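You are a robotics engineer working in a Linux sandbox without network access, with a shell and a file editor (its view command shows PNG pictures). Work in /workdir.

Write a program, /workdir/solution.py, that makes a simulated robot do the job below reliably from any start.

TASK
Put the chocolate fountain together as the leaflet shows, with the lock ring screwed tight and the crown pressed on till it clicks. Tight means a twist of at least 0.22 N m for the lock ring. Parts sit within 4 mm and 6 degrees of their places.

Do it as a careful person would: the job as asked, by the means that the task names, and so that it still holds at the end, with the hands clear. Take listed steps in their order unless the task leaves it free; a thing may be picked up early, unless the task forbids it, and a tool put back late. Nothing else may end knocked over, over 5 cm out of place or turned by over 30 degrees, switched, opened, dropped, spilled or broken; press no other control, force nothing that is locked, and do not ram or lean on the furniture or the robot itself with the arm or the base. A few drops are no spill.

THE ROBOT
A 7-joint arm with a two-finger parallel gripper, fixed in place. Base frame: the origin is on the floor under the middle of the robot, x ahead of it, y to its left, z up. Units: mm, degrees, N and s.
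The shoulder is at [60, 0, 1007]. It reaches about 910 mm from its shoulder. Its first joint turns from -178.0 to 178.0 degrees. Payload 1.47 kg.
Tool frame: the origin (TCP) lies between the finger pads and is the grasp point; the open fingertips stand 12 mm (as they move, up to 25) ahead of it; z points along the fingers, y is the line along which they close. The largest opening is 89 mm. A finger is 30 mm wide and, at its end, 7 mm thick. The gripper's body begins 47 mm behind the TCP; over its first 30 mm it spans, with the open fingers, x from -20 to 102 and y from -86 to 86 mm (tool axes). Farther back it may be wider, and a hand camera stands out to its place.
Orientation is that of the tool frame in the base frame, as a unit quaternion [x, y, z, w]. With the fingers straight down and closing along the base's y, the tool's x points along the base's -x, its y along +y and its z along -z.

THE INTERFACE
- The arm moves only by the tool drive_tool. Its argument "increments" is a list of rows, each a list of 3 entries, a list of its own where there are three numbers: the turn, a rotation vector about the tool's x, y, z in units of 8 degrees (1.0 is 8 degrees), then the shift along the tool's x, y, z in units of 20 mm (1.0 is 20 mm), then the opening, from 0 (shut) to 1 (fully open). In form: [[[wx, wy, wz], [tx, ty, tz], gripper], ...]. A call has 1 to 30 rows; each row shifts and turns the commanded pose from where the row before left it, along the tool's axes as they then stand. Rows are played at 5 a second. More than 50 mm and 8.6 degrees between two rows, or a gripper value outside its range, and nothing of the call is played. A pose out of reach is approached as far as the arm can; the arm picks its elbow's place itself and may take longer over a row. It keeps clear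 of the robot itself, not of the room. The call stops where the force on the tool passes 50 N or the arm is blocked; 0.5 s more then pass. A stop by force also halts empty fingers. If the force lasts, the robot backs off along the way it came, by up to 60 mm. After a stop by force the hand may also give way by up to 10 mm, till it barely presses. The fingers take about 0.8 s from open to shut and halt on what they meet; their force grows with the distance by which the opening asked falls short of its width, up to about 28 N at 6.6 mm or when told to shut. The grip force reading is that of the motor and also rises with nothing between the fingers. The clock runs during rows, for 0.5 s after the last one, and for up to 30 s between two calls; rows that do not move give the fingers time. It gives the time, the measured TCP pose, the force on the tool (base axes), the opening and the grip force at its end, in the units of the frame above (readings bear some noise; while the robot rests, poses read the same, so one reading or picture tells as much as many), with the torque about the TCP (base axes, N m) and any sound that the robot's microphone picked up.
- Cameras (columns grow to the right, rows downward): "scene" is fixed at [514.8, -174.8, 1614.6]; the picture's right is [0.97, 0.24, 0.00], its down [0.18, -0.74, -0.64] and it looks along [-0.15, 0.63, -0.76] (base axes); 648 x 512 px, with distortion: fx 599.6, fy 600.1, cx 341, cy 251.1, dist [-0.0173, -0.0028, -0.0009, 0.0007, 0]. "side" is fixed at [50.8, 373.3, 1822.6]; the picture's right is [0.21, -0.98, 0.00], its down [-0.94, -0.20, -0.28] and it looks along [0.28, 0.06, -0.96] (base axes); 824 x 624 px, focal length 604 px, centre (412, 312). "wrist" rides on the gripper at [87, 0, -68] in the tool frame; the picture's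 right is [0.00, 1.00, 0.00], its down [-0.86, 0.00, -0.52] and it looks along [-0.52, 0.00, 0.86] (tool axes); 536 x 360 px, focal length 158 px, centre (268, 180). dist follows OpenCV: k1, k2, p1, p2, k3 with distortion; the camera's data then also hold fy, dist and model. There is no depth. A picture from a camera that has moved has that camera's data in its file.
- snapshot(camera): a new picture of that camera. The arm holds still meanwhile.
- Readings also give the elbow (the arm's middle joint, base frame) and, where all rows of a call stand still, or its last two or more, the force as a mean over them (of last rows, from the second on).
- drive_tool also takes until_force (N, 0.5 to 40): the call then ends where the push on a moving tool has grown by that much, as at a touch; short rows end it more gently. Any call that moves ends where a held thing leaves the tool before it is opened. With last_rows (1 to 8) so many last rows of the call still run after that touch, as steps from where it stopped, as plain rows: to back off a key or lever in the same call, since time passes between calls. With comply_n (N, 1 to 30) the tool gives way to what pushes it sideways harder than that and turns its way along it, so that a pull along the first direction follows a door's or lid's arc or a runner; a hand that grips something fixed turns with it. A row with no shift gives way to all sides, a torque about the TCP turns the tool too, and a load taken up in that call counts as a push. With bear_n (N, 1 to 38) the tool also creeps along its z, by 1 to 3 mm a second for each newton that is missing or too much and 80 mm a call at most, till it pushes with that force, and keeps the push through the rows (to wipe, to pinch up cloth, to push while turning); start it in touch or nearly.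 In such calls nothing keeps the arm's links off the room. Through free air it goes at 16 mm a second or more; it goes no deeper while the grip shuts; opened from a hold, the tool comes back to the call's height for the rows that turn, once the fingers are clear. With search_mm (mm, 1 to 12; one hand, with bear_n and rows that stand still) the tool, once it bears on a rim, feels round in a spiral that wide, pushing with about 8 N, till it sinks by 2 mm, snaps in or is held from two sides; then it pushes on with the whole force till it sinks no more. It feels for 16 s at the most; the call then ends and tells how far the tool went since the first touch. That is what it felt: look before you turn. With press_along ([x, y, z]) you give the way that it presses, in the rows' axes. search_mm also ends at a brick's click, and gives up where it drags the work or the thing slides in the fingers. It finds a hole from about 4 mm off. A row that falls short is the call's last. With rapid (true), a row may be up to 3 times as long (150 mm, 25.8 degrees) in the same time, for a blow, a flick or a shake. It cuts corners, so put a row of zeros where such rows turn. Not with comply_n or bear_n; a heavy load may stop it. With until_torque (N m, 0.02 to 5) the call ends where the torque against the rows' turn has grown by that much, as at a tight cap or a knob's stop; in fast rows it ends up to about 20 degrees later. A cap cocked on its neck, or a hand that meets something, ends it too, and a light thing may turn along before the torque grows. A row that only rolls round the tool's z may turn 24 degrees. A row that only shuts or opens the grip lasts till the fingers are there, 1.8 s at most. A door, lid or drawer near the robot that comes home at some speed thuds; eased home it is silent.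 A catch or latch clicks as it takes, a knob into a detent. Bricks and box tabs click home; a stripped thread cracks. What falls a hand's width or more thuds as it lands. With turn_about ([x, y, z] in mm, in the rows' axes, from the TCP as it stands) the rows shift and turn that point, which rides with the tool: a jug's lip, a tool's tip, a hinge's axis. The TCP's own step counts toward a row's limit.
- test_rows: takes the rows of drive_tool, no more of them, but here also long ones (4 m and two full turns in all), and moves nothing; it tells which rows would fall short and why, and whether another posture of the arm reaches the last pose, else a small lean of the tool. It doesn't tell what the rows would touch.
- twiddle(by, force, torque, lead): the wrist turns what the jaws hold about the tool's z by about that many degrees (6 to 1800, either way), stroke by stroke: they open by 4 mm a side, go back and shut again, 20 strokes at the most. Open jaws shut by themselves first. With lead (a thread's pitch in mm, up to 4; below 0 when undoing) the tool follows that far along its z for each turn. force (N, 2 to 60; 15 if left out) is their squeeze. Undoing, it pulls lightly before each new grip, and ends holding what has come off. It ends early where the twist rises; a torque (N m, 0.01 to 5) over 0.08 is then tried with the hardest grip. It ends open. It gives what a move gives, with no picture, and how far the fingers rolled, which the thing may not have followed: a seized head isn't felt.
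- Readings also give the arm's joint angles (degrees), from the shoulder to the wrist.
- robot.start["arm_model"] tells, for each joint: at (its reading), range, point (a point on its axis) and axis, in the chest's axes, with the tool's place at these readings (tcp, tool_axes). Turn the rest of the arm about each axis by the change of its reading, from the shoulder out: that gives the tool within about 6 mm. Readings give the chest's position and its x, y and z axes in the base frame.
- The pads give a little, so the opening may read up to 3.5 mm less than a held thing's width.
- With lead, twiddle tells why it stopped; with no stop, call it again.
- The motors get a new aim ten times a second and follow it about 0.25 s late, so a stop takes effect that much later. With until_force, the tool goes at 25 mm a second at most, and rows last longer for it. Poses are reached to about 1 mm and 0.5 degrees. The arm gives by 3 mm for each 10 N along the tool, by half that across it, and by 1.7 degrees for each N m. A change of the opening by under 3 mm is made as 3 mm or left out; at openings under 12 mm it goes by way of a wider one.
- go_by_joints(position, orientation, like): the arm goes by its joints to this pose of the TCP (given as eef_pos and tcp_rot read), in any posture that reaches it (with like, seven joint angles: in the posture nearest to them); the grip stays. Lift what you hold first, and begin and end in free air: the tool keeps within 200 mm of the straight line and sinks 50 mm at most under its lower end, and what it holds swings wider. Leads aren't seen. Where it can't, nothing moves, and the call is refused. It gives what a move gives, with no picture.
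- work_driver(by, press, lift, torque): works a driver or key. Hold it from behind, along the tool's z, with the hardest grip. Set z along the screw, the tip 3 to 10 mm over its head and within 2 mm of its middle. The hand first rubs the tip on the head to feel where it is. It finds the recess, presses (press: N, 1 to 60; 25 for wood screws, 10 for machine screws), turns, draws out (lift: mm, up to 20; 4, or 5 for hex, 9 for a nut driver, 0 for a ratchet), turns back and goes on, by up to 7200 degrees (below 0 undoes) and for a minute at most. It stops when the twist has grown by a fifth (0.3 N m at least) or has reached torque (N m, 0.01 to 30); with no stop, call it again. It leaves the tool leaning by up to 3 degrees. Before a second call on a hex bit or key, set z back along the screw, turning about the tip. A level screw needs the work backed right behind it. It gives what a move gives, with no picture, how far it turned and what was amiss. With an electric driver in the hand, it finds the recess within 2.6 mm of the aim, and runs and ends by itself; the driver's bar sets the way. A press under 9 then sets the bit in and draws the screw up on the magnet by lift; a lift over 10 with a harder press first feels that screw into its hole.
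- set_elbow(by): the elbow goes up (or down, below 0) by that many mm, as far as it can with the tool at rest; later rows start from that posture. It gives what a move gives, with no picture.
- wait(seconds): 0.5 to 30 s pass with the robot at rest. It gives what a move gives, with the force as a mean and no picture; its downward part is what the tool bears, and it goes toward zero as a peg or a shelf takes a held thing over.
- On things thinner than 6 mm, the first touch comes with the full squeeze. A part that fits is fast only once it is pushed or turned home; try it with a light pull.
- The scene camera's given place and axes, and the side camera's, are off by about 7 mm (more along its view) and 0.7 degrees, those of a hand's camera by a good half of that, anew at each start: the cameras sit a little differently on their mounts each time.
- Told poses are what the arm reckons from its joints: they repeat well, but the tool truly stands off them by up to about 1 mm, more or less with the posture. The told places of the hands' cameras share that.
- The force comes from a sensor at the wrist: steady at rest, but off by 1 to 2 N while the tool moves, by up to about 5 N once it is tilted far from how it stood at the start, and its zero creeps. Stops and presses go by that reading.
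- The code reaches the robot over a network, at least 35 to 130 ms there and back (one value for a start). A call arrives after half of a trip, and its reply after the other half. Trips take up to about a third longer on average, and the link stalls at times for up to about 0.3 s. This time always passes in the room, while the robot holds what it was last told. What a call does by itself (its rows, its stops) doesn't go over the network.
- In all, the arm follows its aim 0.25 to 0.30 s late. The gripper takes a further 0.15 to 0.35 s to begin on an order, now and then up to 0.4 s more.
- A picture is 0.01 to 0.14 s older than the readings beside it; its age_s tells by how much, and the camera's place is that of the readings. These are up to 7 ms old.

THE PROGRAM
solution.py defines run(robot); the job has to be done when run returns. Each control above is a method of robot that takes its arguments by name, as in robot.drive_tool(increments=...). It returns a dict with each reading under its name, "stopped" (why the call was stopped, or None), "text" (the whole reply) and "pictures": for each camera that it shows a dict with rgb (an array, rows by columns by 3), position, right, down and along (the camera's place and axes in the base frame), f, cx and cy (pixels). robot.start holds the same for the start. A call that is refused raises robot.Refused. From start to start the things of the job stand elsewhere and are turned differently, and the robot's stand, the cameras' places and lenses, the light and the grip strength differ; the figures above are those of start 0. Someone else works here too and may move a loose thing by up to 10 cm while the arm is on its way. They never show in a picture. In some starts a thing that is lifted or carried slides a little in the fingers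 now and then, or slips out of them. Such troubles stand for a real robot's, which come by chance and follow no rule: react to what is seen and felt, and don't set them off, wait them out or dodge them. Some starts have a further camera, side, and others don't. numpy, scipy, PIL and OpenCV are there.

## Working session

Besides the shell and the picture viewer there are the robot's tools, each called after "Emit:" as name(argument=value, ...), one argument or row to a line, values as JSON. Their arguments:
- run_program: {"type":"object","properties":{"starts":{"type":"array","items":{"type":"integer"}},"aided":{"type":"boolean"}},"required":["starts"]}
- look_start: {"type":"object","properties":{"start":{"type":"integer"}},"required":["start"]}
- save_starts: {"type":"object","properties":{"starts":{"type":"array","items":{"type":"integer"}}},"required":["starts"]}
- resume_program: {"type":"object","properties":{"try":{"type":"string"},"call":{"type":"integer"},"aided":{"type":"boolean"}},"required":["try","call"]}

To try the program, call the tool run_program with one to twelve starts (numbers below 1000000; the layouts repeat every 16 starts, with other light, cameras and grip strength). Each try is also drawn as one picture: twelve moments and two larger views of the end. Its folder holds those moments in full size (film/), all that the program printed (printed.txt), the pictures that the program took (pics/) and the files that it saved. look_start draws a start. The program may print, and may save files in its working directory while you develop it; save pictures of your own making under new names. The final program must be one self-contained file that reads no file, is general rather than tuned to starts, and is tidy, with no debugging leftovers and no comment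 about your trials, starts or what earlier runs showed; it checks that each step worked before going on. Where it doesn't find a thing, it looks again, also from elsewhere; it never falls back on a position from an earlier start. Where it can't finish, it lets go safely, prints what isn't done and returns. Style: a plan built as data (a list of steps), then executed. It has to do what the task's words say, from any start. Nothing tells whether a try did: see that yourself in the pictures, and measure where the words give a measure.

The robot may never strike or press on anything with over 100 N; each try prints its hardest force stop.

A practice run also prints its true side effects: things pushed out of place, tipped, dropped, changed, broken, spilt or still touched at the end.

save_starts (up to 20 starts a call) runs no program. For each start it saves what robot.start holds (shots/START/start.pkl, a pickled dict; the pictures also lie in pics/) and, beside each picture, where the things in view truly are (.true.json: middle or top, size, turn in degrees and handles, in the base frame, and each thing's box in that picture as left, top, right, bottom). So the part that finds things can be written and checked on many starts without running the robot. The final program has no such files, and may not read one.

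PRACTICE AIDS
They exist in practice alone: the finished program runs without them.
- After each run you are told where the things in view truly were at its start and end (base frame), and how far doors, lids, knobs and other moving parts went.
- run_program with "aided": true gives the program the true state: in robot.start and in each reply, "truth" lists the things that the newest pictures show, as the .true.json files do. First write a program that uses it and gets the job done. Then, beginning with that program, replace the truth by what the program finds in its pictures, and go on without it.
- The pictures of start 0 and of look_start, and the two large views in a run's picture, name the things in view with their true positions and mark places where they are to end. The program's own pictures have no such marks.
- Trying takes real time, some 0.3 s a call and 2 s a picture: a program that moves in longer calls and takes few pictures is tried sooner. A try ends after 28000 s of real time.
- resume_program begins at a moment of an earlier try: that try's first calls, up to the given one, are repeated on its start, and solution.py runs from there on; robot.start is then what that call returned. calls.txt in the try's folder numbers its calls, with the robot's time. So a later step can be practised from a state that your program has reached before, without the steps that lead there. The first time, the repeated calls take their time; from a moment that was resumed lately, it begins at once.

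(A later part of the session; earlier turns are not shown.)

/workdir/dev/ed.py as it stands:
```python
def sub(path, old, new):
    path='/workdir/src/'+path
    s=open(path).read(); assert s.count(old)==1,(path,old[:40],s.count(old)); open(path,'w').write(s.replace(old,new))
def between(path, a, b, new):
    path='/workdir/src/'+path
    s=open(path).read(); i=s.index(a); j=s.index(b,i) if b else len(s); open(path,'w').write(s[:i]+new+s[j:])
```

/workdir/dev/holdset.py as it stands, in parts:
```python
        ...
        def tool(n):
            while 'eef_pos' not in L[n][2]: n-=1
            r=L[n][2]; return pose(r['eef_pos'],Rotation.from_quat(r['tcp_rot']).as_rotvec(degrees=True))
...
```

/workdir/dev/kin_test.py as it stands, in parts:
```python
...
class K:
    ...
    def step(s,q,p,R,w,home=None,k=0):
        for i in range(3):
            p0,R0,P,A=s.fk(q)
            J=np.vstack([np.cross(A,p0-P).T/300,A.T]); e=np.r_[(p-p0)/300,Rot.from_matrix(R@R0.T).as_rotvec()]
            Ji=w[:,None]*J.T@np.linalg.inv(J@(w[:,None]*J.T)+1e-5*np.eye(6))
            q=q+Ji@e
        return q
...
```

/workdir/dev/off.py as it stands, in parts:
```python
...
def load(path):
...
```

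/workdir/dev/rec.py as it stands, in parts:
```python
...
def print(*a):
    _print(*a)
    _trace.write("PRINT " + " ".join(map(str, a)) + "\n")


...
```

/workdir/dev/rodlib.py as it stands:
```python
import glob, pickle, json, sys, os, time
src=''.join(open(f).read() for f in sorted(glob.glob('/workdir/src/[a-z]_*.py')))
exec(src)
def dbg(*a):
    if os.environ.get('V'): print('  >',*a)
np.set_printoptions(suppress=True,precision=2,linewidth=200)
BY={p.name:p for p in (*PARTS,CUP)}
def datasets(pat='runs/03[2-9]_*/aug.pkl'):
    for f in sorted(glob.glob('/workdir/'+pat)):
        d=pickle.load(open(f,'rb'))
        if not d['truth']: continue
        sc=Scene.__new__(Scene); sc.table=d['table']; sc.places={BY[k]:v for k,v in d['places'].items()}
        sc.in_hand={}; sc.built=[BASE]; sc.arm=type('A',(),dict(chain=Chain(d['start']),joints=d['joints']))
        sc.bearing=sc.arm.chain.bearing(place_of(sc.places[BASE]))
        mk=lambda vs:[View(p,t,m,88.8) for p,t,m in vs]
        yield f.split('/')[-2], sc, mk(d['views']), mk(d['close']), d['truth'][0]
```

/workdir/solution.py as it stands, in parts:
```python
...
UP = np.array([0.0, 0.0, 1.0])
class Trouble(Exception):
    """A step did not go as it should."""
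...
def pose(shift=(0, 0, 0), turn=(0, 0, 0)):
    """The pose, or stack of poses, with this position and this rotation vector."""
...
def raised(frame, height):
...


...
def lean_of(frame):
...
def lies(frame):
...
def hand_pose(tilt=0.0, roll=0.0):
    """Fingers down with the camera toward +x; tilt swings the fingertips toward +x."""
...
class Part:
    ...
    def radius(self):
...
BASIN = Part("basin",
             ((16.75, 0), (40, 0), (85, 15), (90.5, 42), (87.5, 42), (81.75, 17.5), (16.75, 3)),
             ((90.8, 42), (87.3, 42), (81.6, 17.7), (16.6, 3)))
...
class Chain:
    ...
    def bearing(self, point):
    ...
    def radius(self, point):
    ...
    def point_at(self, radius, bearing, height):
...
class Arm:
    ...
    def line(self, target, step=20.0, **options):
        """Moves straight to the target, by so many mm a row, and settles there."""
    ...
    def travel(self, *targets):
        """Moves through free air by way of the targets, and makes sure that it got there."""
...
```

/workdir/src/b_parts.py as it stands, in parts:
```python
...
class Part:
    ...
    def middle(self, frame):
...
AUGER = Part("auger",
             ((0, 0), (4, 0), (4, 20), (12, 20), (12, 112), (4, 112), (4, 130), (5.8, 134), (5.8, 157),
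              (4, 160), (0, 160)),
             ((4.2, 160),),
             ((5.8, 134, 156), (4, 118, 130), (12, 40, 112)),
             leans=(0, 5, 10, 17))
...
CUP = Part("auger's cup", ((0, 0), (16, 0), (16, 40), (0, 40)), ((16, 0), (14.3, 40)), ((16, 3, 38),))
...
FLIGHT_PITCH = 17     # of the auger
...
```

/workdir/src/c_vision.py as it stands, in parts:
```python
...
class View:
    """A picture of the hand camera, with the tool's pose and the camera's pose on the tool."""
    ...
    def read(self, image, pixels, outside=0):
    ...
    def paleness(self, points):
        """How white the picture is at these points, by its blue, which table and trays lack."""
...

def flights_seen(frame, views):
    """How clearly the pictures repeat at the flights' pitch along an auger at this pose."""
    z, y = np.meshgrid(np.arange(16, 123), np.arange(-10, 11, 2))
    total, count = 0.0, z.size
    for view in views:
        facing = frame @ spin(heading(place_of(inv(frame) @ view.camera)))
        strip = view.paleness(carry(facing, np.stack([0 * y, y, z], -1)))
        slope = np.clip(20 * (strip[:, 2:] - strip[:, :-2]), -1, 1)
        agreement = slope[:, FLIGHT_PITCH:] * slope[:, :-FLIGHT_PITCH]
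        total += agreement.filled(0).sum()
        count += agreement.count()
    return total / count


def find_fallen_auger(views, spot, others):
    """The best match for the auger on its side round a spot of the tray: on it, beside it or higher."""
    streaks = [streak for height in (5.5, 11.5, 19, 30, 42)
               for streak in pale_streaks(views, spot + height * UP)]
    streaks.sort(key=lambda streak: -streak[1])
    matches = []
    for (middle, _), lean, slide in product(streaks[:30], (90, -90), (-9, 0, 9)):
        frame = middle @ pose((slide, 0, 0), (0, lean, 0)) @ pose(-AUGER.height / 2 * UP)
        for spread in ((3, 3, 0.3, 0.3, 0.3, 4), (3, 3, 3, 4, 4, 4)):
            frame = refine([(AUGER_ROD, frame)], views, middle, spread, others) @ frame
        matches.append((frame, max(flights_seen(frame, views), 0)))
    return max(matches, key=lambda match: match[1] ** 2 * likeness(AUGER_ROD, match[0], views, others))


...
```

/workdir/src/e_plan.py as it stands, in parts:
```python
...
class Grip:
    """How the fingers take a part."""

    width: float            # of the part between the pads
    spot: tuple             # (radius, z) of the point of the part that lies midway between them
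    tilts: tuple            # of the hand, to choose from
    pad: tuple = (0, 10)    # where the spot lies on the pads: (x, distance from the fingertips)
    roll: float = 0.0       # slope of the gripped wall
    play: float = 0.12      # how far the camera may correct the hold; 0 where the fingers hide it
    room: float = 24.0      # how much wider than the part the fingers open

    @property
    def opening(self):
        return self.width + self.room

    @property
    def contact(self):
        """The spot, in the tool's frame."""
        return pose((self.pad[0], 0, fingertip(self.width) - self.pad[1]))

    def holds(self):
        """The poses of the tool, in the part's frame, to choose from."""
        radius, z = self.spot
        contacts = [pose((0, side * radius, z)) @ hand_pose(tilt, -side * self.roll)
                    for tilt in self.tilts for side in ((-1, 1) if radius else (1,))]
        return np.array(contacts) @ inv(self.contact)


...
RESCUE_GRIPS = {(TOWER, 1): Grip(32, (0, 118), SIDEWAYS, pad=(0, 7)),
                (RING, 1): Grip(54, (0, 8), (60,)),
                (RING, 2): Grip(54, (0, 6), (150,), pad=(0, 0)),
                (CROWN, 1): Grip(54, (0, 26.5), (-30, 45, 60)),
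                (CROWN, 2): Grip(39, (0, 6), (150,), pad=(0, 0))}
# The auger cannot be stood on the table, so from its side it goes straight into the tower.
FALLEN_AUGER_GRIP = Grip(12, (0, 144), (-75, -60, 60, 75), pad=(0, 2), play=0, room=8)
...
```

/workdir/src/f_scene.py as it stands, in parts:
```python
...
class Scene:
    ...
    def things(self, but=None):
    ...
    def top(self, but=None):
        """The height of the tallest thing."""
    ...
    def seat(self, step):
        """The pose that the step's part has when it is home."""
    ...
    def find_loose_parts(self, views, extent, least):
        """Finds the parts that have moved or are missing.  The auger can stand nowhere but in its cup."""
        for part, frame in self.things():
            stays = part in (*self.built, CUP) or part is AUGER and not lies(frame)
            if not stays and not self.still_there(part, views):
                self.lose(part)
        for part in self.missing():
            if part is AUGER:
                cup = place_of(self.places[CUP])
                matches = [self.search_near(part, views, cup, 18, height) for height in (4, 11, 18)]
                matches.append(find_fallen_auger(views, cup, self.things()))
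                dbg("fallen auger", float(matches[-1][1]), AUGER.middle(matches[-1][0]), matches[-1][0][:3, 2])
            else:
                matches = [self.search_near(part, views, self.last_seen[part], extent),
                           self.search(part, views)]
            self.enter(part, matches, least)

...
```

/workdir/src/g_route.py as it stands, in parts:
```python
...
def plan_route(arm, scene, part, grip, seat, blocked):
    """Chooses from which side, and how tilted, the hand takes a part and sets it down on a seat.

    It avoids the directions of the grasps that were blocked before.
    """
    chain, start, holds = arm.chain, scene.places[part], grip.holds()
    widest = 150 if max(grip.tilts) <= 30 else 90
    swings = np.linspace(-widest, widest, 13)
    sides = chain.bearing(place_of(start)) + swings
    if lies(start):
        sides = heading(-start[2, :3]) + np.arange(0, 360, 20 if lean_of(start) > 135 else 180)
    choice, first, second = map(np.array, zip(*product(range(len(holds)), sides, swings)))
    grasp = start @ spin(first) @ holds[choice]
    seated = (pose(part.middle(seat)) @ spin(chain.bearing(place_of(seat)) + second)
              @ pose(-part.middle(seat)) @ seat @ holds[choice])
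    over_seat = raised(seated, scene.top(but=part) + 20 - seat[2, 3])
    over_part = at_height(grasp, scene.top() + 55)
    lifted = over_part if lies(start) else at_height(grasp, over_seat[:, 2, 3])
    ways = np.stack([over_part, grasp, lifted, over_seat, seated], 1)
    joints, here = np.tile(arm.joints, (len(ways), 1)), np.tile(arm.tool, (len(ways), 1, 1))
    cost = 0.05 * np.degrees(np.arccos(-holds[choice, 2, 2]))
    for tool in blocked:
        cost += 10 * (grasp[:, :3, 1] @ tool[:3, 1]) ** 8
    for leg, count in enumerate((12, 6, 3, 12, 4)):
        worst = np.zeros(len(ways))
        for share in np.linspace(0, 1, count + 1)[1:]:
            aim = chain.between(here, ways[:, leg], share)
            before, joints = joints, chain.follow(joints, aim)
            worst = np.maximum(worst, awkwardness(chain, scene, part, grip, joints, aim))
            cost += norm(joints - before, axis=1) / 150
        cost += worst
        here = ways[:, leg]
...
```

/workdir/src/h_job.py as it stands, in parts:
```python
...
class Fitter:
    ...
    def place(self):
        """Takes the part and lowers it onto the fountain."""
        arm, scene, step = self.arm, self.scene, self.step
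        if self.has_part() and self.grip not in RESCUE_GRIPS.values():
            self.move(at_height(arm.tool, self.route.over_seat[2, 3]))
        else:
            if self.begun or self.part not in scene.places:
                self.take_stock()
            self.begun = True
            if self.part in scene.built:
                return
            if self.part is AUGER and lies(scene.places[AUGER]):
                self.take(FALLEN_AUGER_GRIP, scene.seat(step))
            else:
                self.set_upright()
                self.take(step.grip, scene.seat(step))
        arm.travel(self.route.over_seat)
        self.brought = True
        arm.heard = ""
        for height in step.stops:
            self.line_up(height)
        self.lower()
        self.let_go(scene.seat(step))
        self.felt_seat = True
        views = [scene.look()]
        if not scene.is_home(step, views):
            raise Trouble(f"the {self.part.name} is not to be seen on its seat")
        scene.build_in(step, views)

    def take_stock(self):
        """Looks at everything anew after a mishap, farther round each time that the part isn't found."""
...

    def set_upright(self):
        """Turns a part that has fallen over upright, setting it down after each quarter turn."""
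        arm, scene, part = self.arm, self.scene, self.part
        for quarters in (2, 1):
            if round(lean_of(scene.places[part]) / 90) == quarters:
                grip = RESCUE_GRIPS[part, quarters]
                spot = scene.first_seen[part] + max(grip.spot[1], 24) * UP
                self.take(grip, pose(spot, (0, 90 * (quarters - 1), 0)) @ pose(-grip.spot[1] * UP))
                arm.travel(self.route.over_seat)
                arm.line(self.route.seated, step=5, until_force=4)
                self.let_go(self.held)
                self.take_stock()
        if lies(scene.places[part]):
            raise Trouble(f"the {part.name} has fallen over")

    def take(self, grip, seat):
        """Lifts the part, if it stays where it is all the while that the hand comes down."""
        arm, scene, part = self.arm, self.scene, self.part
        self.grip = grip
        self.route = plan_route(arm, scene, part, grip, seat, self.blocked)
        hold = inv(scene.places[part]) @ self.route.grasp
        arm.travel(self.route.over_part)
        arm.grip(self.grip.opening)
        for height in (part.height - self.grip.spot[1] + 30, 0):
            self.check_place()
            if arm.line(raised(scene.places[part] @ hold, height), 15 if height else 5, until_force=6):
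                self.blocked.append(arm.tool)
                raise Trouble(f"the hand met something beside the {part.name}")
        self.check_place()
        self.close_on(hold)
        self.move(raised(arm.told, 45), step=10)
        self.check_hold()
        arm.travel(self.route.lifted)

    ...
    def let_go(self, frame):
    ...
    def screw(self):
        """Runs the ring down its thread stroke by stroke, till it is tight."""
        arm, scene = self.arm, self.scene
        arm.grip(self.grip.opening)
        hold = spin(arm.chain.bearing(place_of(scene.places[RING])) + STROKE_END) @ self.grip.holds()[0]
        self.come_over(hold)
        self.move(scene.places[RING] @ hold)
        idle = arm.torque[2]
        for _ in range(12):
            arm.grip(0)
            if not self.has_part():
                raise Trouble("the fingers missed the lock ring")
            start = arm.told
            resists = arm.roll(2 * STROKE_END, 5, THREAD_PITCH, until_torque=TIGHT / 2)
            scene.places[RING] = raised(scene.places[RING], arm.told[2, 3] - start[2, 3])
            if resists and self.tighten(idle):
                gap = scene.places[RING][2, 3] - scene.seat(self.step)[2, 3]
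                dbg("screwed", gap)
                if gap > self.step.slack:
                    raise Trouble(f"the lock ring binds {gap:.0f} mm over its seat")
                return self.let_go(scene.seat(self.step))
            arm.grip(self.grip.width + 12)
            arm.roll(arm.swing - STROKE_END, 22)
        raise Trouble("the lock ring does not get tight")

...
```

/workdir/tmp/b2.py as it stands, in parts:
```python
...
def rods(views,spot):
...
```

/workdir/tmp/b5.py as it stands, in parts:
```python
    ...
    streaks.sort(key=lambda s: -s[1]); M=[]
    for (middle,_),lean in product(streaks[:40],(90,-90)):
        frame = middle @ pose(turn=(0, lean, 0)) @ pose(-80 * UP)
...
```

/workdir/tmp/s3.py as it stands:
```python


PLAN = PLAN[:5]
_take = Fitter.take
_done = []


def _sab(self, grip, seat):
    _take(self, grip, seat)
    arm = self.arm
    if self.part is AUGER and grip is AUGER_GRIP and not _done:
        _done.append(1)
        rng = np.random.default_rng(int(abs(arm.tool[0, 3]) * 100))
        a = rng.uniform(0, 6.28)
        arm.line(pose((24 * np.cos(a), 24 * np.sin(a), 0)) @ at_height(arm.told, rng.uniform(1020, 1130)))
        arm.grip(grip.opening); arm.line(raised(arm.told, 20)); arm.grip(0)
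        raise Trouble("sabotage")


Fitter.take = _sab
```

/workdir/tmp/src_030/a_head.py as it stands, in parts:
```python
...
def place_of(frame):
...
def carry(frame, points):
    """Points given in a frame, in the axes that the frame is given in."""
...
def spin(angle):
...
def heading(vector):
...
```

```bash
cd /workdir && cat > tmp/e.py <<'EOF'
exec(open('dev/ed.py').read())
between('c_vision.py','def flights_seen(','def find_fallen_auger','''def flights_seen(frame, views):
    """How clearly the best pictures repeat along an auger at this pose by its pitch, and not by less."""
    z, y = np.meshgrid(np.arange(16, 123), np.arange(-10, 11, 2))
    scores = []
    for view in views:
        facing = frame @ spin(heading(place_of(inv(frame) @ view.camera)))
        strip = view.paleness(carry(facing, np.stack([0 * y, y, z], -1)))
        slope = np.clip(20 * (strip[:, 2:] - strip[:, :-2]), -1, 1).filled(0)
        whole, half = (np.mean(slope[:, lag:] * slope[:, :-lag]) for lag in (FLIGHT_PITCH, FLIGHT_PITCH // 2))
        scores.append(whole - max(half, 0))
    return np.mean(sorted(scores)[-4:])


''')
sub('c_vision.py','streaks[:30]','streaks[:40]')
EOF
python3 tmp/e.py && cat > tmp/b8.py <<'EOF'
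import os
os.environ['OMP_NUM_THREADS']=os.environ['OPENBLAS_NUM_THREADS']='1'
exec(open('/workdir/dev/rodlib.py').read())
cv2.setNumThreads(1)
def one(d):
    name,vs,places,t=d
    views=[View(p,tl,m,88.8) for p,tl,m in vs]; others=[(BY[k],f) for k,f in places.items()]
    g,F=find_fallen_auger(views,place_of(places[CUP.name]),others)
    return f"{name[:3]+name[9:]:>11} t{t['tilt']:<3} F{F:.2f} e{norm(AUGER.middle(g)-t['centre']):<3.0f} h{heading(g[:3,2]):<4.0f}"
from multiprocessing import Pool
R=Pool(2).map(one,pickle.load(open('tmp/rods.pkl','rb')))
for i in range(0,len(R),3): print(' |'.join(R[i:i+3]))
EOF
python3 tmp/b8.py
```

```text
    0321000 t91  F0.37 e0   h-64  |    0321001 t90  F0.28 e4   h-94  |    0321002 t90  F0.46 e1   h-53 
    0321003 t90  F0.38 e2   h-14  |    0321004 t90  F0.52 e1   h90   |    0321005 t90  F0.30 e5   h-93 
   03240013 t85  F0.39 e1   h-17  |   03240015 t90  F0.49 e1   h128  |  0331000.0 t10  F0.09 e145 h-47 
  0331001.0 t17  F0.09 e337 h46   |  0331003.0 t0   F0.06 e161 h-38  |  0331004.0 t9   F0.02 e359 h-98 
 03340013.0 t90  F0.25 e4   h-122 | 03340013.1 t90  F0.25 e5   h-122 | 03340013.2 t90  F0.27 e4   h-122
 03340015.0 t101 F0.49 e3   h147  | 03340015.1 t101 F0.48 e4   h146  | 03340015.2 t101 F0.48 e3   h146 
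  0341000.0 t0   F0.08 e140 h134  |  0341001.0 t90  F0.17 e1   h64   |  0341001.1 t90  F0.16 e1   h64  
  0341001.2 t90  F0.17 e1   h64   |  0341003.0 t77  F0.09 e260 h-34  |  0341003.1 t77  F0.14 e288 h-35 
  0341003.2 t77  F0.29 e8   h-17  |  0341004.0 t90  F0.48 e4   h54   |  0341004.1 t90  F0.48 e4   h54  
  0341004.2 t90  F0.46 e2   h55   |  0341006.0 t98  F0.31 e2   h-152 | 03440017.0 t90  F0.27 e2   h-13 
 03440017.1 t90  F0.13 e6   h-13  | 03440017.2 t90  F0.21 e4   h-14 
```

```bash
cd /workdir && cat > tmp/e.py <<'EOF'
exec(open('dev/ed.py').read())
sub('e_plan.py','''the fingers open
''','''the fingers open
    slides: tuple = (0,)    # of the spot along the part's axis, to choose from
''')
sub('e_plan.py','''        contacts = [pose((0, side * radius, z)) @ hand_pose(tilt, -side * self.roll)
                    for tilt in self.tilts for side in ((-1, 1) if radius else (1,))]
''','''        contacts = [pose((0, side * radius, z + slide)) @ hand_pose(tilt, -side * self.roll)
                    for tilt, slide, side in product(self.tilts, self.slides, (-1, 1) if radius else (1,))]
''')
between('e_plan.py','# The auger cannot be stood','\nTHREAD_PITCH','''# A fallen auger cannot be stood up: it is laid clear, and goes into the tower held from the side.
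FLIGHTS_GRIP = Grip(24, (0, 70), (-105, -90, -75, 75, 90, 105), pad=(0, 6), play=0, room=9,
                    slides=(-36, -18, 0, 18, 36))
KNOB_GRIP = Grip(12, (0, 144), (-75, -60, 60, 75, 105), pad=(0, 2), play=0, room=12)
''')
sub('g_route.py','''    over_seat = raised(seated, scene.top(but=part) + 20 - seat[2, 3])
''','''    over_seat = raised(seated, scene.top(but=part) + (50 if lies(seat) else 20) - seat[2, 3])
''')
sub('g_route.py','''        cost += 10 * (grasp[:, :3, 1] @ tool[:3, 1]) ** 8
''','''        cost += 10 * (grasp[:, :3, 1] @ tool[:3, 1]) ** 8 + 5 * (grasp[:, :3, 0] @ tool[:3, 0])
        cost += 15 * (norm(place_of(grasp - tool)[:, :2], axis=1) < 12)
''')
sub('g_route.py','It avoids the directions of the grasps that were blocked before.','It avoids the directions and places of the grasps that were blocked before.')
sub('f_scene.py','''                cup = place_of(self.places[CUP])
''','''                cup, fall = place_of(self.places[CUP]), self.last_seen[part]
''')
sub('f_scene.py','find_fallen_auger(views, cup, self.things())','find_fallen_auger(views, np.array([*fall[:2], cup[2]]), self.things())')
sub('h_job.py','self.grip not in RESCUE_GRIPS.values():','self.grip in (step.grip, KNOB_GRIP):')
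sub('h_job.py','''                self.take(FALLEN_AUGER_GRIP, scene.seat(step))
''','''                self.take_fallen_auger()
''')
between('h_job.py','''    def set_upright''','''    def take(self''','''    def set_upright(self):
        """Turns a part that has fallen over upright, setting it down after each quarter turn."""
        scene, part = self.scene, self.part
        for quarters in (2, 1):
            if round(lean_of(scene.places[part]) / 90) == quarters:
                grip = RESCUE_GRIPS[part, quarters]
                self.set_down(grip, scene.first_seen[part] + max(grip.spot[1], 24) * UP, 90 * (quarters - 1))
        if lies(scene.places[part]):
            raise Trouble(f"the {part.name} has fallen over")

    def take_fallen_auger(self):
        """Lays it clear where the basin stood, unless that was just blocked, and takes its knob."""
        chain, free = self.arm.chain, self.scene.first_seen[BASIN]
        if len(self.blocked) % 2 == 0:
            spot = chain.point_at(min(chain.radius(free), 650), chain.bearing(free), free[2] + AUGER.radius)
            self.set_down(FLIGHTS_GRIP, spot, 90)
        self.take(KNOB_GRIP, self.scene.seat(self.step))

    def set_down(self, grip, spot, lean):
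        """Moves the part so that it has this lean and its gripped place is at the spot; then looks."""
        self.take(grip, pose(spot, (0, lean, 0)) @ pose(-grip.spot[1] * UP))
        self.arm.travel(self.route.over_seat)
        self.arm.line(self.route.seated, step=5, until_force=4)
        self.let_go(self.held)
        self.take_stock()

''')
EOF
python3 tmp/e.py && ./build.sh final && cat src/[a-z]_*.py tmp/s3.py dev/rec.py > solution.py; python3 -m py_compile solution.py; cat > tmp/aug.sh <<'EOF'
for d in runs/$1_*; do echo == $d; awk '/STEP place the auger/{f=1} f' $d/trace.txt | awk '/trouble/{f=1} f' | grep -E "fallen|route|sunk|grasp err|stopped|PRINT|'auger'" | sed 's/ F\[.*stopped in/ stop/; s/: the force.*//; s/.*.auger.: /TRUE /' | cut -c1-110 | awk '/route/{if(r++)next} !/route/{r=0} 1' | head -${2:-12}; done
EOF
```

```text
1405 solution.py
```

Emit:
run_program(
  starts=[1000,1003,1004,40017,40013],
  aided=true,
)

```text
start 1000: the program ran to its end; ended at 560 s after 294 calls; force stops 0; side effects: none; picture: runs/035_start1000/film.png
truly, at the start (base frame, mm): chocolate fountain base middle [398.0, 344.0, 804.0], turned -112.0 degrees; fountain basin middle [221.0, 611.0, 782.0], turned -142.0 degrees; fountain tower middle [98.0, 533.0, 828.0], turned -44.0 degrees; auger middle [635.0, 275.0, 841.0], turned -45.0 degrees; large fountain tier middle [700.0, 178.0, 777.0], turned -45.0 degrees; medium fountain tier middle [597.0, 61.0, 777.0], turned -45.0 degrees; small fountain tier middle [539.0, 173.0, 777.0], turned -45.0 degrees; lock ring middle [216.0, 419.0, 769.0], turned -44.0 degrees; fountain crown middle [157.0, 476.0, 774.0], turned -44.0 degrees; fountain tier tray middle [617.0, 152.0, 778.0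], turned -45.0 degrees
truly, at the end (base frame, mm): chocolate fountain base middle [398.0, 344.0, 804.0], turned -112.0 degrees; fountain basin middle [398.0, 344.0, 834.0], turned -121.0 degrees; fountain tower middle [98.0, 533.0, 828.0], turned -44.0 degrees; auger middle [635.0, 275.0, 841.0], turned -45.0 degrees; large fountain tier middle [700.0, 178.0, 777.0], turned -45.0 degrees; medium fountain tier middle [597.0, 61.0, 777.0], turned -45.0 degrees; small fountain tier middle [539.0, 173.0, 777.0], turned -45.0 degrees; lock ring middle [398.0, 344.0, 834.0], turned -45.0 degrees; fountain crown middle [157.0, 476.0, 774.0], turned -44.0 degrees; fountain tier tray middle [617.0, 152.0, 778.0], turned -45.0 degrees
trouble: stopped in row 8: the held thing left the tool; the commanded pose is now the measured one
trouble: the lock ring is not to be seen
trouble: the lock ring is not to be seen
trouble: the lock ring is out of reach
trouble: the lock ring is not to be seen
trouble: the lock ring is not where it was
trouble: the lock ring is out of reach
trouble: the lock ring is not where it was
not done: place the lock ring, screw the lock ring, place the tower, place the auger

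start 1003: the program ran to its end; ended at 642 s after 373 calls; force stops 0; side effects: none; picture: runs/035_start1003/film.png
truly, at the start (base frame, mm): chocolate fountain base middle [332.0, 354.0, 804.0], turned -174.0 degrees; fountain basin middle [200.0, 543.0, 782.0], turned 136.0 degrees; fountain tower middle [14.0, 547.0, 828.0], turned -48.0 degrees; auger middle [546.0, 266.0, 841.0], turned -34.0 degrees; large fountain tier middle [629.0, 183.0, 777.0], turned -34.0 degrees; medium fountain tier middle [549.0, 48.0, 777.0], turned -34.0 degrees; small fountain tier middle [472.0, 147.0, 777.0], turned -34.0 degrees; lock ring middle [123.0, 425.0, 769.0], turned -48.0 degrees; fountain crown middle [68.0, 486.0, 774.0], turned -48.0 degrees; fountain tier tray middle [552.0, 141.0, 778.0], turned -34.0 degrees
truly, at the end (base frame, mm): chocolate fountain base middle [331.0, 353.0, 804.0], turned -177.0 degrees; fountain basin middle [332.0, 353.0, 834.0], turned 155.0 degrees; fountain tower middle [332.0, 354.0, 900.0], turned -117.0 degrees; auger middle [332.0, 354.0, 917.0], turned 0.0 degrees; large fountain tier middle [629.0, 183.0, 777.0], turned -34.0 degrees; medium fountain tier middle [549.0, 48.0, 777.0], turned -34.0 degrees; small fountain tier middle [472.0, 147.0, 777.0], turned -34.0 degrees; lock ring middle [331.0, 353.0, 825.0], turned -85.0 degrees; fountain crown middle [68.0, 486.0, 774.0], turned -48.0 degrees; fountain tier tray middle [552.0, 141.0, 778.0], turned -34.0 degrees
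trouble: the basin is not where it was
lock ring tightened with 0.55 N m
trouble: sabotage
trouble: the fountain was not to be seen at its place
trouble: the auger is not to be seen on its seat
the fountain is put together

start 1004: the program ran to its end; ended at 569 s after 298 calls; force stops 0; side effects: none; picture: runs/035_start1004/film.png
truly, at the start (base frame, mm): chocolate fountain base middle [493.0, -66.0, 804.0], turned 50.0 degrees; fountain basin middle [493.0, 276.0, 782.0], turned -86.0 degrees; fountain tower middle [324.0, 347.0, 828.0], turned -86.0 degrees; auger middle [554.0, -269.0, 841.0], turned -90.0 degrees; large fountain tier middle [532.0, -384.0, 777.0], turned -90.0 degrees; medium fountain tier middle [376.0, -394.0, 777.0], turned -90.0 degrees; small fountain tier middle [414.0, -274.0, 777.0], turned -90.0 degrees; lock ring middle [334.0, 183.0, 769.0], turned -86.0 degrees; fountain crown middle [329.0, 265.0, 774.0], turned -86.0 degrees; chocolate fountain leaflet middle [761.0, -53.0, 888.0], turned -90.0 degrees; fountain basin tray middle [438.0, 272.0, 763.0], turned -86.0 degrees; fountain tier tray middle [454.0, -344.0, 778.0], turned -90.0 degrees
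truly, at the end (base frame, mm): chocolate fountain base middle [493.0, -66.0, 804.0], turned 48.0 degrees; fountain basin middle [493.0, -66.0, 834.0], turned -106.0 degrees; fountain tower middle [493.0, -66.0, 900.0], turned -152.0 degrees; auger middle [505.0, 277.0, 772.0], turned -127.0 degrees; large fountain tier middle [532.0, -384.0, 777.0], turned -90.0 degrees; medium fountain tier middle [376.0, -394.0, 777.0], turned -90.0 degrees; small fountain tier middle [414.0, -274.0, 777.0], turned -90.0 degrees; lock ring middle [493.0, -65.0, 825.0], turned -112.0 degrees; fountain crown middle [329.0, 265.0, 774.0], turned -86.0 degrees; fountain tier tray middle [454.0, -344.0, 778.0], turned -90.0 degrees
lock ring tightened with 0.37 N m
trouble: sabotage
trouble: stopped in row 8: the force on the tool changed by as much as was asked; the commanded pose now lies on the row's line, as far along as the tool got
trouble: stopped in row 8: the force on the tool changed by as much as was asked; the commanded pose now lies on the row's line, as far along as the tool got
trouble: stopped in row 7: the force on the tool changed by as much as was asked; the commanded pose now lies on the row's line, as far along as the tool got
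trouble: stopped in row 7: the force on the tool changed by as much as was asked; the commanded pose now lies on the row's line, as far along as the tool got
trouble: stopped in row 8: the force on the tool changed by as much as was asked; the commanded pose now lies on the row's line, as far along as the tool got
trouble: stopped in row 8: the force on the tool changed by as much as was asked; the commanded pose now lies on the row's line, as far along as the tool got
trouble: stopped in row 7: the force on the tool changed by as much as was asked; the commanded pose now lies on the row's line, as far along as the tool got
not done: place the auger

start 40017: the program ran to its end; ended at 532 s after 297 calls; force stops 0; side effects: none; picture: runs/035_start40017/film.png
truly, at the start (base frame, mm): chocolate fountain base middle [458.0, 88.0, 804.0], turned -42.0 degrees; fountain basin middle [501.0, 374.0, 782.0], turned -103.0 degrees; fountain tower middle [359.0, 491.0, 828.0], turned -103.0 degrees; auger middle [547.0, -132.0, 841.0], turned -96.0 degrees; large fountain tier middle [513.0, -244.0, 777.0], turned -96.0 degrees; medium fountain tier middle [357.0, -237.0, 777.0], turned -96.0 degrees; small fountain tier middle [408.0, -122.0, 777.0], turned -96.0 degrees; lock ring middle [322.0, 331.0, 769.0], turned -103.0 degrees; fountain crown middle [340.0, 411.0, 774.0], turned -103.0 degrees; fountain tier tray middle [440.0, -195.0, 778.0], turned -96.0 degrees; chocolate fountain leaflet middle [760.0, 100.0, 888.0], turned -90.0 degrees
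truly, at the end (base frame, mm): chocolate fountain base middle [458.0, 88.0, 804.0], turned -43.0 degrees; fountain basin middle [459.0, 88.0, 834.0], turned -82.0 degrees; fountain tower middle [458.0, 87.0, 900.0], turned -151.0 degrees; auger middle [458.0, 87.0, 917.0], turned -74.0 degrees; large fountain tier middle [513.0, -244.0, 777.0], turned -96.0 degrees; medium fountain tier middle [357.0, -237.0, 777.0], turned -96.0 degrees; small fountain tier middle [408.0, -122.0, 777.0], turned -96.0 degrees; lock ring middle [458.0, 88.0, 825.0], turned -178.0 degrees; fountain crown middle [340.0, 411.0, 774.0], turned -103.0 degrees; fountain tier tray middle [440.0, -195.0, 778.0], turned -96.0 degrees
lock ring tightened with 0.60 N m
trouble: sabotage
trouble: the fountain was not to be seen at its place
the fountain is put together

start 40013: the program ran to its end; ended at 551 s after 291 calls; force stops 0; side effects: none; picture: runs/035_start40013/film.png
truly, at the start (base frame, mm): chocolate fountain base middle [377.0, 487.0, 804.0], turned -83.0 degrees; fountain basin middle [163.0, 689.0, 782.0], turned -48.0 degrees; fountain tower middle [-15.0, 641.0, 828.0], turned -48.0 degrees; auger middle [567.0, 350.0, 841.0], turned -43.0 degrees; large fountain tier middle [636.0, 255.0, 777.0], turned -43.0 degrees; medium fountain tier middle [537.0, 134.0, 777.0], turned -43.0 degrees; small fountain tier middle [475.0, 244.0, 777.0], turned -43.0 degrees; lock ring middle [94.0, 518.0, 769.0], turned -48.0 degrees; fountain crown middle [40.0, 579.0, 774.0], turned -48.0 degrees
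truly, at the end (base frame, mm): chocolate fountain base middle [377.0, 487.0, 804.0], turned -84.0 degrees; fountain basin middle [378.0, 488.0, 834.0], turned -100.0 degrees; fountain tower middle [377.0, 487.0, 900.0], turned -93.0 degrees; auger middle [376.0, 487.0, 917.0], turned 153.0 degrees; large fountain tier middle [636.0, 255.0, 777.0], turned -43.0 degrees; medium fountain tier middle [537.0, 134.0, 777.0], turned -43.0 degrees; small fountain tier middle [475.0, 244.0, 777.0], turned -43.0 degrees; lock ring middle [377.0, 487.0, 825.0], turned -84.0 degrees; fountain crown middle [40.0, 579.0, 774.0], turned -48.0 degrees; fountain tier tray middle [554.0, 226.0, 778.0], turned -43.0 degrees
lock ring tightened with 0.50 N m
trouble: sabotage
trouble: the fountain was not to be seen at its place
the fountain is put together
```

```bash
cd /workdir && cat build.sh && wc -l src/*.py && cat src/h_job.py
```

```text
#!/bin/bash
cd /workdir
if [ "$1" = final ]; then printf '%s\n' "$(cat src/[a-z]_*.py | grep -v '^\s*dbg(')" > solution.py; else cat src/[a-z]_*.py dev/rec.py > solution.py; fi
python3 -m py_compile solution.py && wc -l solution.py
   81 src/a_head.py
  167 src/b_parts.py
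  268 src/c_vision.py
  166 src/d_arm.py
  102 src/e_plan.py
  216 src/f_scene.py
   82 src/g_route.py
  340 src/h_job.py
 1422 total
# ---------------------------------------------------------------------------------- assembly

class Fitter:
    """Carries out one step of the plan.  Its actions can be taken up again after a Trouble."""

    def __init__(self, arm, scene, step):
        self.arm, self.scene, self.step = arm, scene, step
        self.part, self.grip = step.part, step.grip
        self.route = None
        self.begun = False
        self.blocked = []               # poses of the tool in grasps that failed
        self.misses = 0                 # searches that did not find the part
        self.brought = False            # the part was last held over its seat
        self.felt_seat = False          # and was let go resting at the seat's height
        self.fountain_stayed = False    # a look from all round has shown it at its place
        self.part_stayed = False        # likewise

    # The part in the hand

    @property
    def held(self):
        return self.arm.tool @ self.scene.in_hand[self.part]

    @property
    def gap(self):
        """How far the held part is above its seat."""
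        return self.held[2, 3] - self.scene.seat(self.step)[2, 3]

    def has_part(self):
        """Whether the shut fingers stand as far apart as the part is wide."""
        width = self.grip.width
        return self.arm.opening == 0 and abs(self.arm.width - width) < 3.5 + width / 25

    def check_hold(self):
        """Looks at how the part sits in the fingers now, and returns that view."""
        if not self.has_part():
            raise Trouble(f"the {self.part.name} is not in the fingers")
        view, pivot = self.scene.look(), pose(place_of(self.arm.tool @ self.grip.contact))
        if self.grip.play:
            frame = track(self.part, self.held, view, pivot, self.grip.play, self.scene.things())
            dbg("hold", place_of(inv(pivot) @ frame @ inv(self.held) @ pivot), turn_of(inv(pivot) @ frame @ inv(self.held) @ pivot), float(likeness(self.part, frame, [view], self.scene.things())), "centre", self.part.middle(frame), "lean", lean_of(frame))
            self.scene.in_hand[self.part] = inv(self.arm.tool) @ frame
        return view

    def aim(self, seat, height):
        """The tool's pose that has the held part upright and this high over a seat."""
        mouth = carry(self.held, [self.step.mouth * UP])[0]
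        upright = np.degrees(np.cross(self.held[:3, 2], UP))
        target = place_of(seat) + (height + self.step.mouth) * UP
        return pose(target, upright) @ pose(-mouth) @ self.arm.tool

    def move(self, target, step=5.0):
        """Moves straight where nothing should be in the way."""
        stopped = self.arm.line(target, step, until_force=6)
        if stopped:
            raise Trouble(stopped)

    def rise(self):
        height = self.scene.top() + 55
        if self.arm.tool[2, 3] < height - 5:
            self.arm.line(at_height(self.arm.told, height))

    def withdraw(self):
        """Opens the fingers, whatever they have shut on, and takes the hand up."""
        self.arm.grip(self.grip.opening)
        self.rise()

    # Placing

    def place(self):
        """Takes the part and lowers it onto the fountain."""
        arm, scene, step = self.arm, self.scene, self.step
        if self.has_part() and self.grip in (step.grip, KNOB_GRIP):
            self.move(at_height(arm.tool, self.route.over_seat[2, 3]))
        else:
            if self.begun or self.part not in scene.places:
                self.take_stock()
            self.begun = True
            if self.part in scene.built:
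                return
            if self.part is AUGER and lies(scene.places[AUGER]):
                self.take_fallen_auger()
            else:
                self.set_upright()
                self.take(step.grip, scene.seat(step))
        arm.travel(self.route.over_seat)
        self.brought = True
        arm.heard = ""
        for height in step.stops:
            self.line_up(height)
        self.lower()
        self.let_go(scene.seat(step))
        self.felt_seat = True
        views = [scene.look()]
        if not scene.is_home(step, views):
            raise Trouble(f"the {self.part.name} is not to be seen on its seat")
        scene.build_in(step, views)

    def take_stock(self):
        """Looks at everything anew after a mishap, farther round each time that the part isn't found."""
        scene, part = self.scene, self.part
        if part in scene.in_hand:
            scene.last_seen[part] = part.middle(self.held)
            scene.in_hand.clear()
        self.withdraw()
        self.arm.grip(FULL_OPENING)
        self.arm.travel(scene.rest_pose())
        scene.unfold_arm()
        views = scene.sweep(ASIDE[self.misses % len(ASIDE)])
        scene.find_fountain(views)
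        seems_home = self.felt_seat or self.brought and scene.is_home(self.step, views)
        if self.felt_seat:
            scene.lose(part)
        before = scene.places.get(part, pose())
        scene.find_loose_parts(views, extent=min(150 + 75 * self.misses, 300),
                               least=2 * FOUND if seems_home else FAINT)
        if part in scene.places:
            shift = norm(place_of(scene.places[part] - before)[:2])
            self.part_stayed = shift < MOVED and not lies(before)
            self.brought = self.felt_seat = False
        elif seems_home:
            scene.build_in(self.step, views)
        else:
            self.misses += 1
            raise Trouble(f"the {part.name} is not to be seen")

    def set_upright(self):
        """Turns a part that has fallen over upright, setting it down after each quarter turn."""
        scene, part = self.scene, self.part
        for quarters in (2, 1):
            if round(lean_of(scene.places[part]) / 90) == quarters:
                grip = RESCUE_GRIPS[part, quarters]
                self.set_down(grip, scene.first_seen[part] + max(grip.spot[1], 24) * UP, 90 * (quarters - 1))
        if lies(scene.places[part]):
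            raise Trouble(f"the {part.name} has fallen over")

    def take_fallen_auger(self):
        """Lays it clear where the basin stood, unless that was just blocked, and takes its knob."""
        chain, free = self.arm.chain, self.scene.first_seen[BASIN]
        if len(self.blocked) % 2 == 0:
            spot = chain.point_at(min(chain.radius(free), 650), chain.bearing(free), free[2] + AUGER.radius)
            self.set_down(FLIGHTS_GRIP, spot, 90)
        self.take(KNOB_GRIP, self.scene.seat(self.step))

    def set_down(self, grip, spot, lean):
        """Moves the part so that it has this lean and its gripped place is at the spot; then looks."""
        self.take(grip, pose(spot, (0, lean, 0)) @ pose(-grip.spot[1] * UP))
        self.arm.travel(self.route.over_seat)
        self.arm.line(self.route.seated, step=5, until_force=4)
        self.let_go(self.held)
        self.take_stock()

    def take(self, grip, seat):
        """Lifts the part, if it stays where it is all the while that the hand comes down."""
        arm, scene, part = self.arm, self.scene, self.part
        self.grip = grip
        self.route = plan_route(arm, scene, part, grip, seat, self.blocked)
        hold = inv(scene.places[part]) @ self.route.grasp
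        arm.travel(self.route.over_part)
        arm.grip(self.grip.opening)
        for height in (part.height - self.grip.spot[1] + 30, 0):
            self.check_place()
            if arm.line(raised(scene.places[part] @ hold, height), 15 if height else 5, until_force=6):
                self.blocked.append(arm.tool)
                raise Trouble(f"the hand met something beside the {part.name}")
        self.check_place()
        self.close_on(hold)
        self.move(raised(arm.told, 45), step=10)
        self.check_hold()
        arm.travel(self.route.lifted)

    def check_place(self):
        """Makes sure that the part has not moved; of the auger, one view shows too little to tell."""
        seen = self.scene.still_there(self.part, [self.scene.look()])
        if not (seen or self.part_stayed or self.part is AUGER):
            raise Trouble(f"the {self.part.name} is not where it was")

    def close_on(self, hold):
        arm, scene, part = self.arm, self.scene, self.part
        arm.grip(0)
        if not self.has_part():
            scene.lose(part)
            self.blocked.append(arm.tool)
            raise Trouble(f"the fingers missed the {part.name}")
        in_hand = inv(arm.tool) @ scene.places.pop(part)
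        off_middle = (in_hand @ hold @ self.grip.contact)[1, 3]
        scene.in_hand[part] = pose((0, -off_middle, 0)) @ in_hand
        dbg("grasp err", place_of(in_hand @ hold), turn_of(in_hand @ hold), "width", arm.width)

    def line_up(self, height):
        """Brings the part to this height over its seat, and corrects by what the camera sees."""
        scene, step = self.scene, self.step
        self.move(self.aim(scene.seat(step), height))
        self.check_fountain(self.check_hold(), step.onto)
        self.move(self.aim(scene.seat(step), height - 1))

    def check_fountain(self, view, target):
        """Follows the fountain in this view, or else looks for it from all round."""
        if self.scene.follow_fountain([view], target) or self.fountain_stayed:
            return
        if self.route:
            self.move(at_height(self.arm.told, self.route.over_seat[2, 3]))
        self.fountain_stayed = self.scene.find_fountain(self.scene.sweep())
        raise Trouble("the fountain was not to be seen at its place")

    def lower(self):
        """Lowers the part till it rests on its seat, feeling for the way wherever it catches."""
        for _ in range(4):
            self.arm.line(raised(self.arm.told, -self.gap - 10), step=2.5, until_force=5)
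            self.check_hold()
            dbg("sunk", self.gap)
            if self.part is RING and self.gap < -5:
                self.put_back(pose(RING.height * UP, (180, 0, 0)))
                raise Trouble("the lock ring passes over the thread: it is upside down")
            if self.gap < self.step.slack:
                return
            self.arm.feel_for_hole(3)
        raise Trouble(f"the {self.part.name} catches {self.gap:.0f} mm over its seat")

    def put_back(self, flip=np.eye(4)):
        """Sets the held part down where it came from; flip tells how it differs from what it seems."""
        arm, route = self.arm, self.route
        arm.line(at_height(arm.told, route.over_seat[2, 3]), step=10)
        arm.travel(route.over_seat, route.lifted)
        arm.line(raised(route.grasp, -3), step=5, until_force=4)
        self.check_hold()
        self.let_go(self.held @ flip)

    def let_go(self, frame):
        self.scene.in_hand.clear()
        self.scene.places[self.part] = frame
        self.withdraw()

    # Fastening

    def screw(self):
        """Runs the ring down its thread stroke by stroke, till it is tight."""
        arm, scene = self.arm, self.scene
        arm.grip(self.grip.opening)
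        hold = spin(arm.chain.bearing(place_of(scene.places[RING])) + STROKE_END) @ self.grip.holds()[0]
        self.come_over(hold)
        self.move(scene.places[RING] @ hold)
        idle = arm.torque[2]
        for _ in range(12):
            arm.grip(0)
            if not self.has_part():
                raise Trouble("the fingers missed the lock ring")
            start = arm.told
            resists = arm.roll(2 * STROKE_END, 5, THREAD_PITCH, until_torque=TIGHT / 2)
            scene.places[RING] = raised(scene.places[RING], arm.told[2, 3] - start[2, 3])
            if resists and self.tighten(idle):
                gap = scene.places[RING][2, 3] - scene.seat(self.step)[2, 3]
                dbg("screwed", gap)
                if gap > self.step.slack:
                    raise Trouble(f"the lock ring binds {gap:.0f} mm over its seat")
                return self.let_go(scene.seat(self.step))
            arm.grip(self.grip.width + 12)
            arm.roll(arm.swing - STROKE_END, 22)
        raise Trouble("the lock ring does not get tight")

    def tighten(self, idle):
        """Turns on in small steps, bearing down so that the base stays, till the twist holds."""
        twists = [0.0]
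        while len(twists) < 9 and self.has_part():
            self.arm.roll(1.5, 1.5, bear_n=4)
            twists.append(self.arm.torque[2] - idle)
            if min(twists[-2:]) > TIGHT:
                print(f"lock ring tightened with {twists[-1]:.2f} N m")
                return True
        return False

    def press(self):
        """Pushes on the crown's rim with both fingertips, harder each time, till it clicks."""
        arm, scene = self.arm, self.scene
        self.rise()
        arm.grip(self.grip.width)
        facing = spin(arm.chain.bearing(place_of(scene.places[CROWN])))
        upright, tilted = facing @ self.grip.holds()
        in_reach = arm.reaches(at_height(scene.places[CROWN] @ upright, scene.top() + 75))
        hold = upright if in_reach else tilted @ pose((15, 0, 0))
        self.come_over(hold)
        over_rim = raised(scene.places[CROWN] @ hold, 8)
        self.move(over_rim)
        for force in (5, 15, 24, 32, 40):
            arm.grip(self.grip.width)
            arm.line(raised(arm.told, -12 - 0.8 * force), step=2, until_force=force)
            gap = (arm.tool @ inv(hold))[2, 3] - scene.seat(self.step)[2, 3]
            dbg("pressed", gap)
            if "snap" in arm.heard or "click" in arm.heard:
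                print("the crown clicked")
                return self.rise()
            if abs(gap) > 2 * self.step.slack:
                break
            arm.line(over_rim, step=5)
        self.rise()
        raise Trouble("the crown did not click")

    def come_over(self, hold):
        """Brings the empty hand over its hold on the part, making sure where the fountain is."""
        scene = self.scene
        self.rise()
        self.arm.travel(at_height(scene.places[self.part] @ hold, scene.top() + 55))
        self.check_fountain(scene.look(), self.part)

    # Giving up

    def back_off(self):
        """Sets down a part that is still held, and takes the hand clear."""
        if self.scene.in_hand and self.has_part():
            self.put_back()
        self.withdraw()


def carry_out(robot, action):
    """Tries an action a few times; returns whether it worked."""
    for _ in range(ATTEMPTS):
        try:
            action()
            return True
        except (Trouble, robot.Refused) as trouble:
            print("trouble:", trouble)
    return False


def run(robot):
    arm = Arm(robot)
    scene = Scene(robot, arm)
    to_do = list(PLAN)
    if carry_out(robot, scene.survey):
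        while to_do:
            fitter = Fitter(arm, scene, to_do[0])
            dbg("STEP", to_do[0])
            if not carry_out(robot, getattr(fitter, to_do[0].action)):
                carry_out(robot, fitter.back_off)
                break
            to_do.pop(0)
        carry_out(robot, lambda: arm.travel(scene.rest_pose()))
    print("not done: " + ", ".join(map(str, to_do)) if to_do else "the fountain is put together")
```

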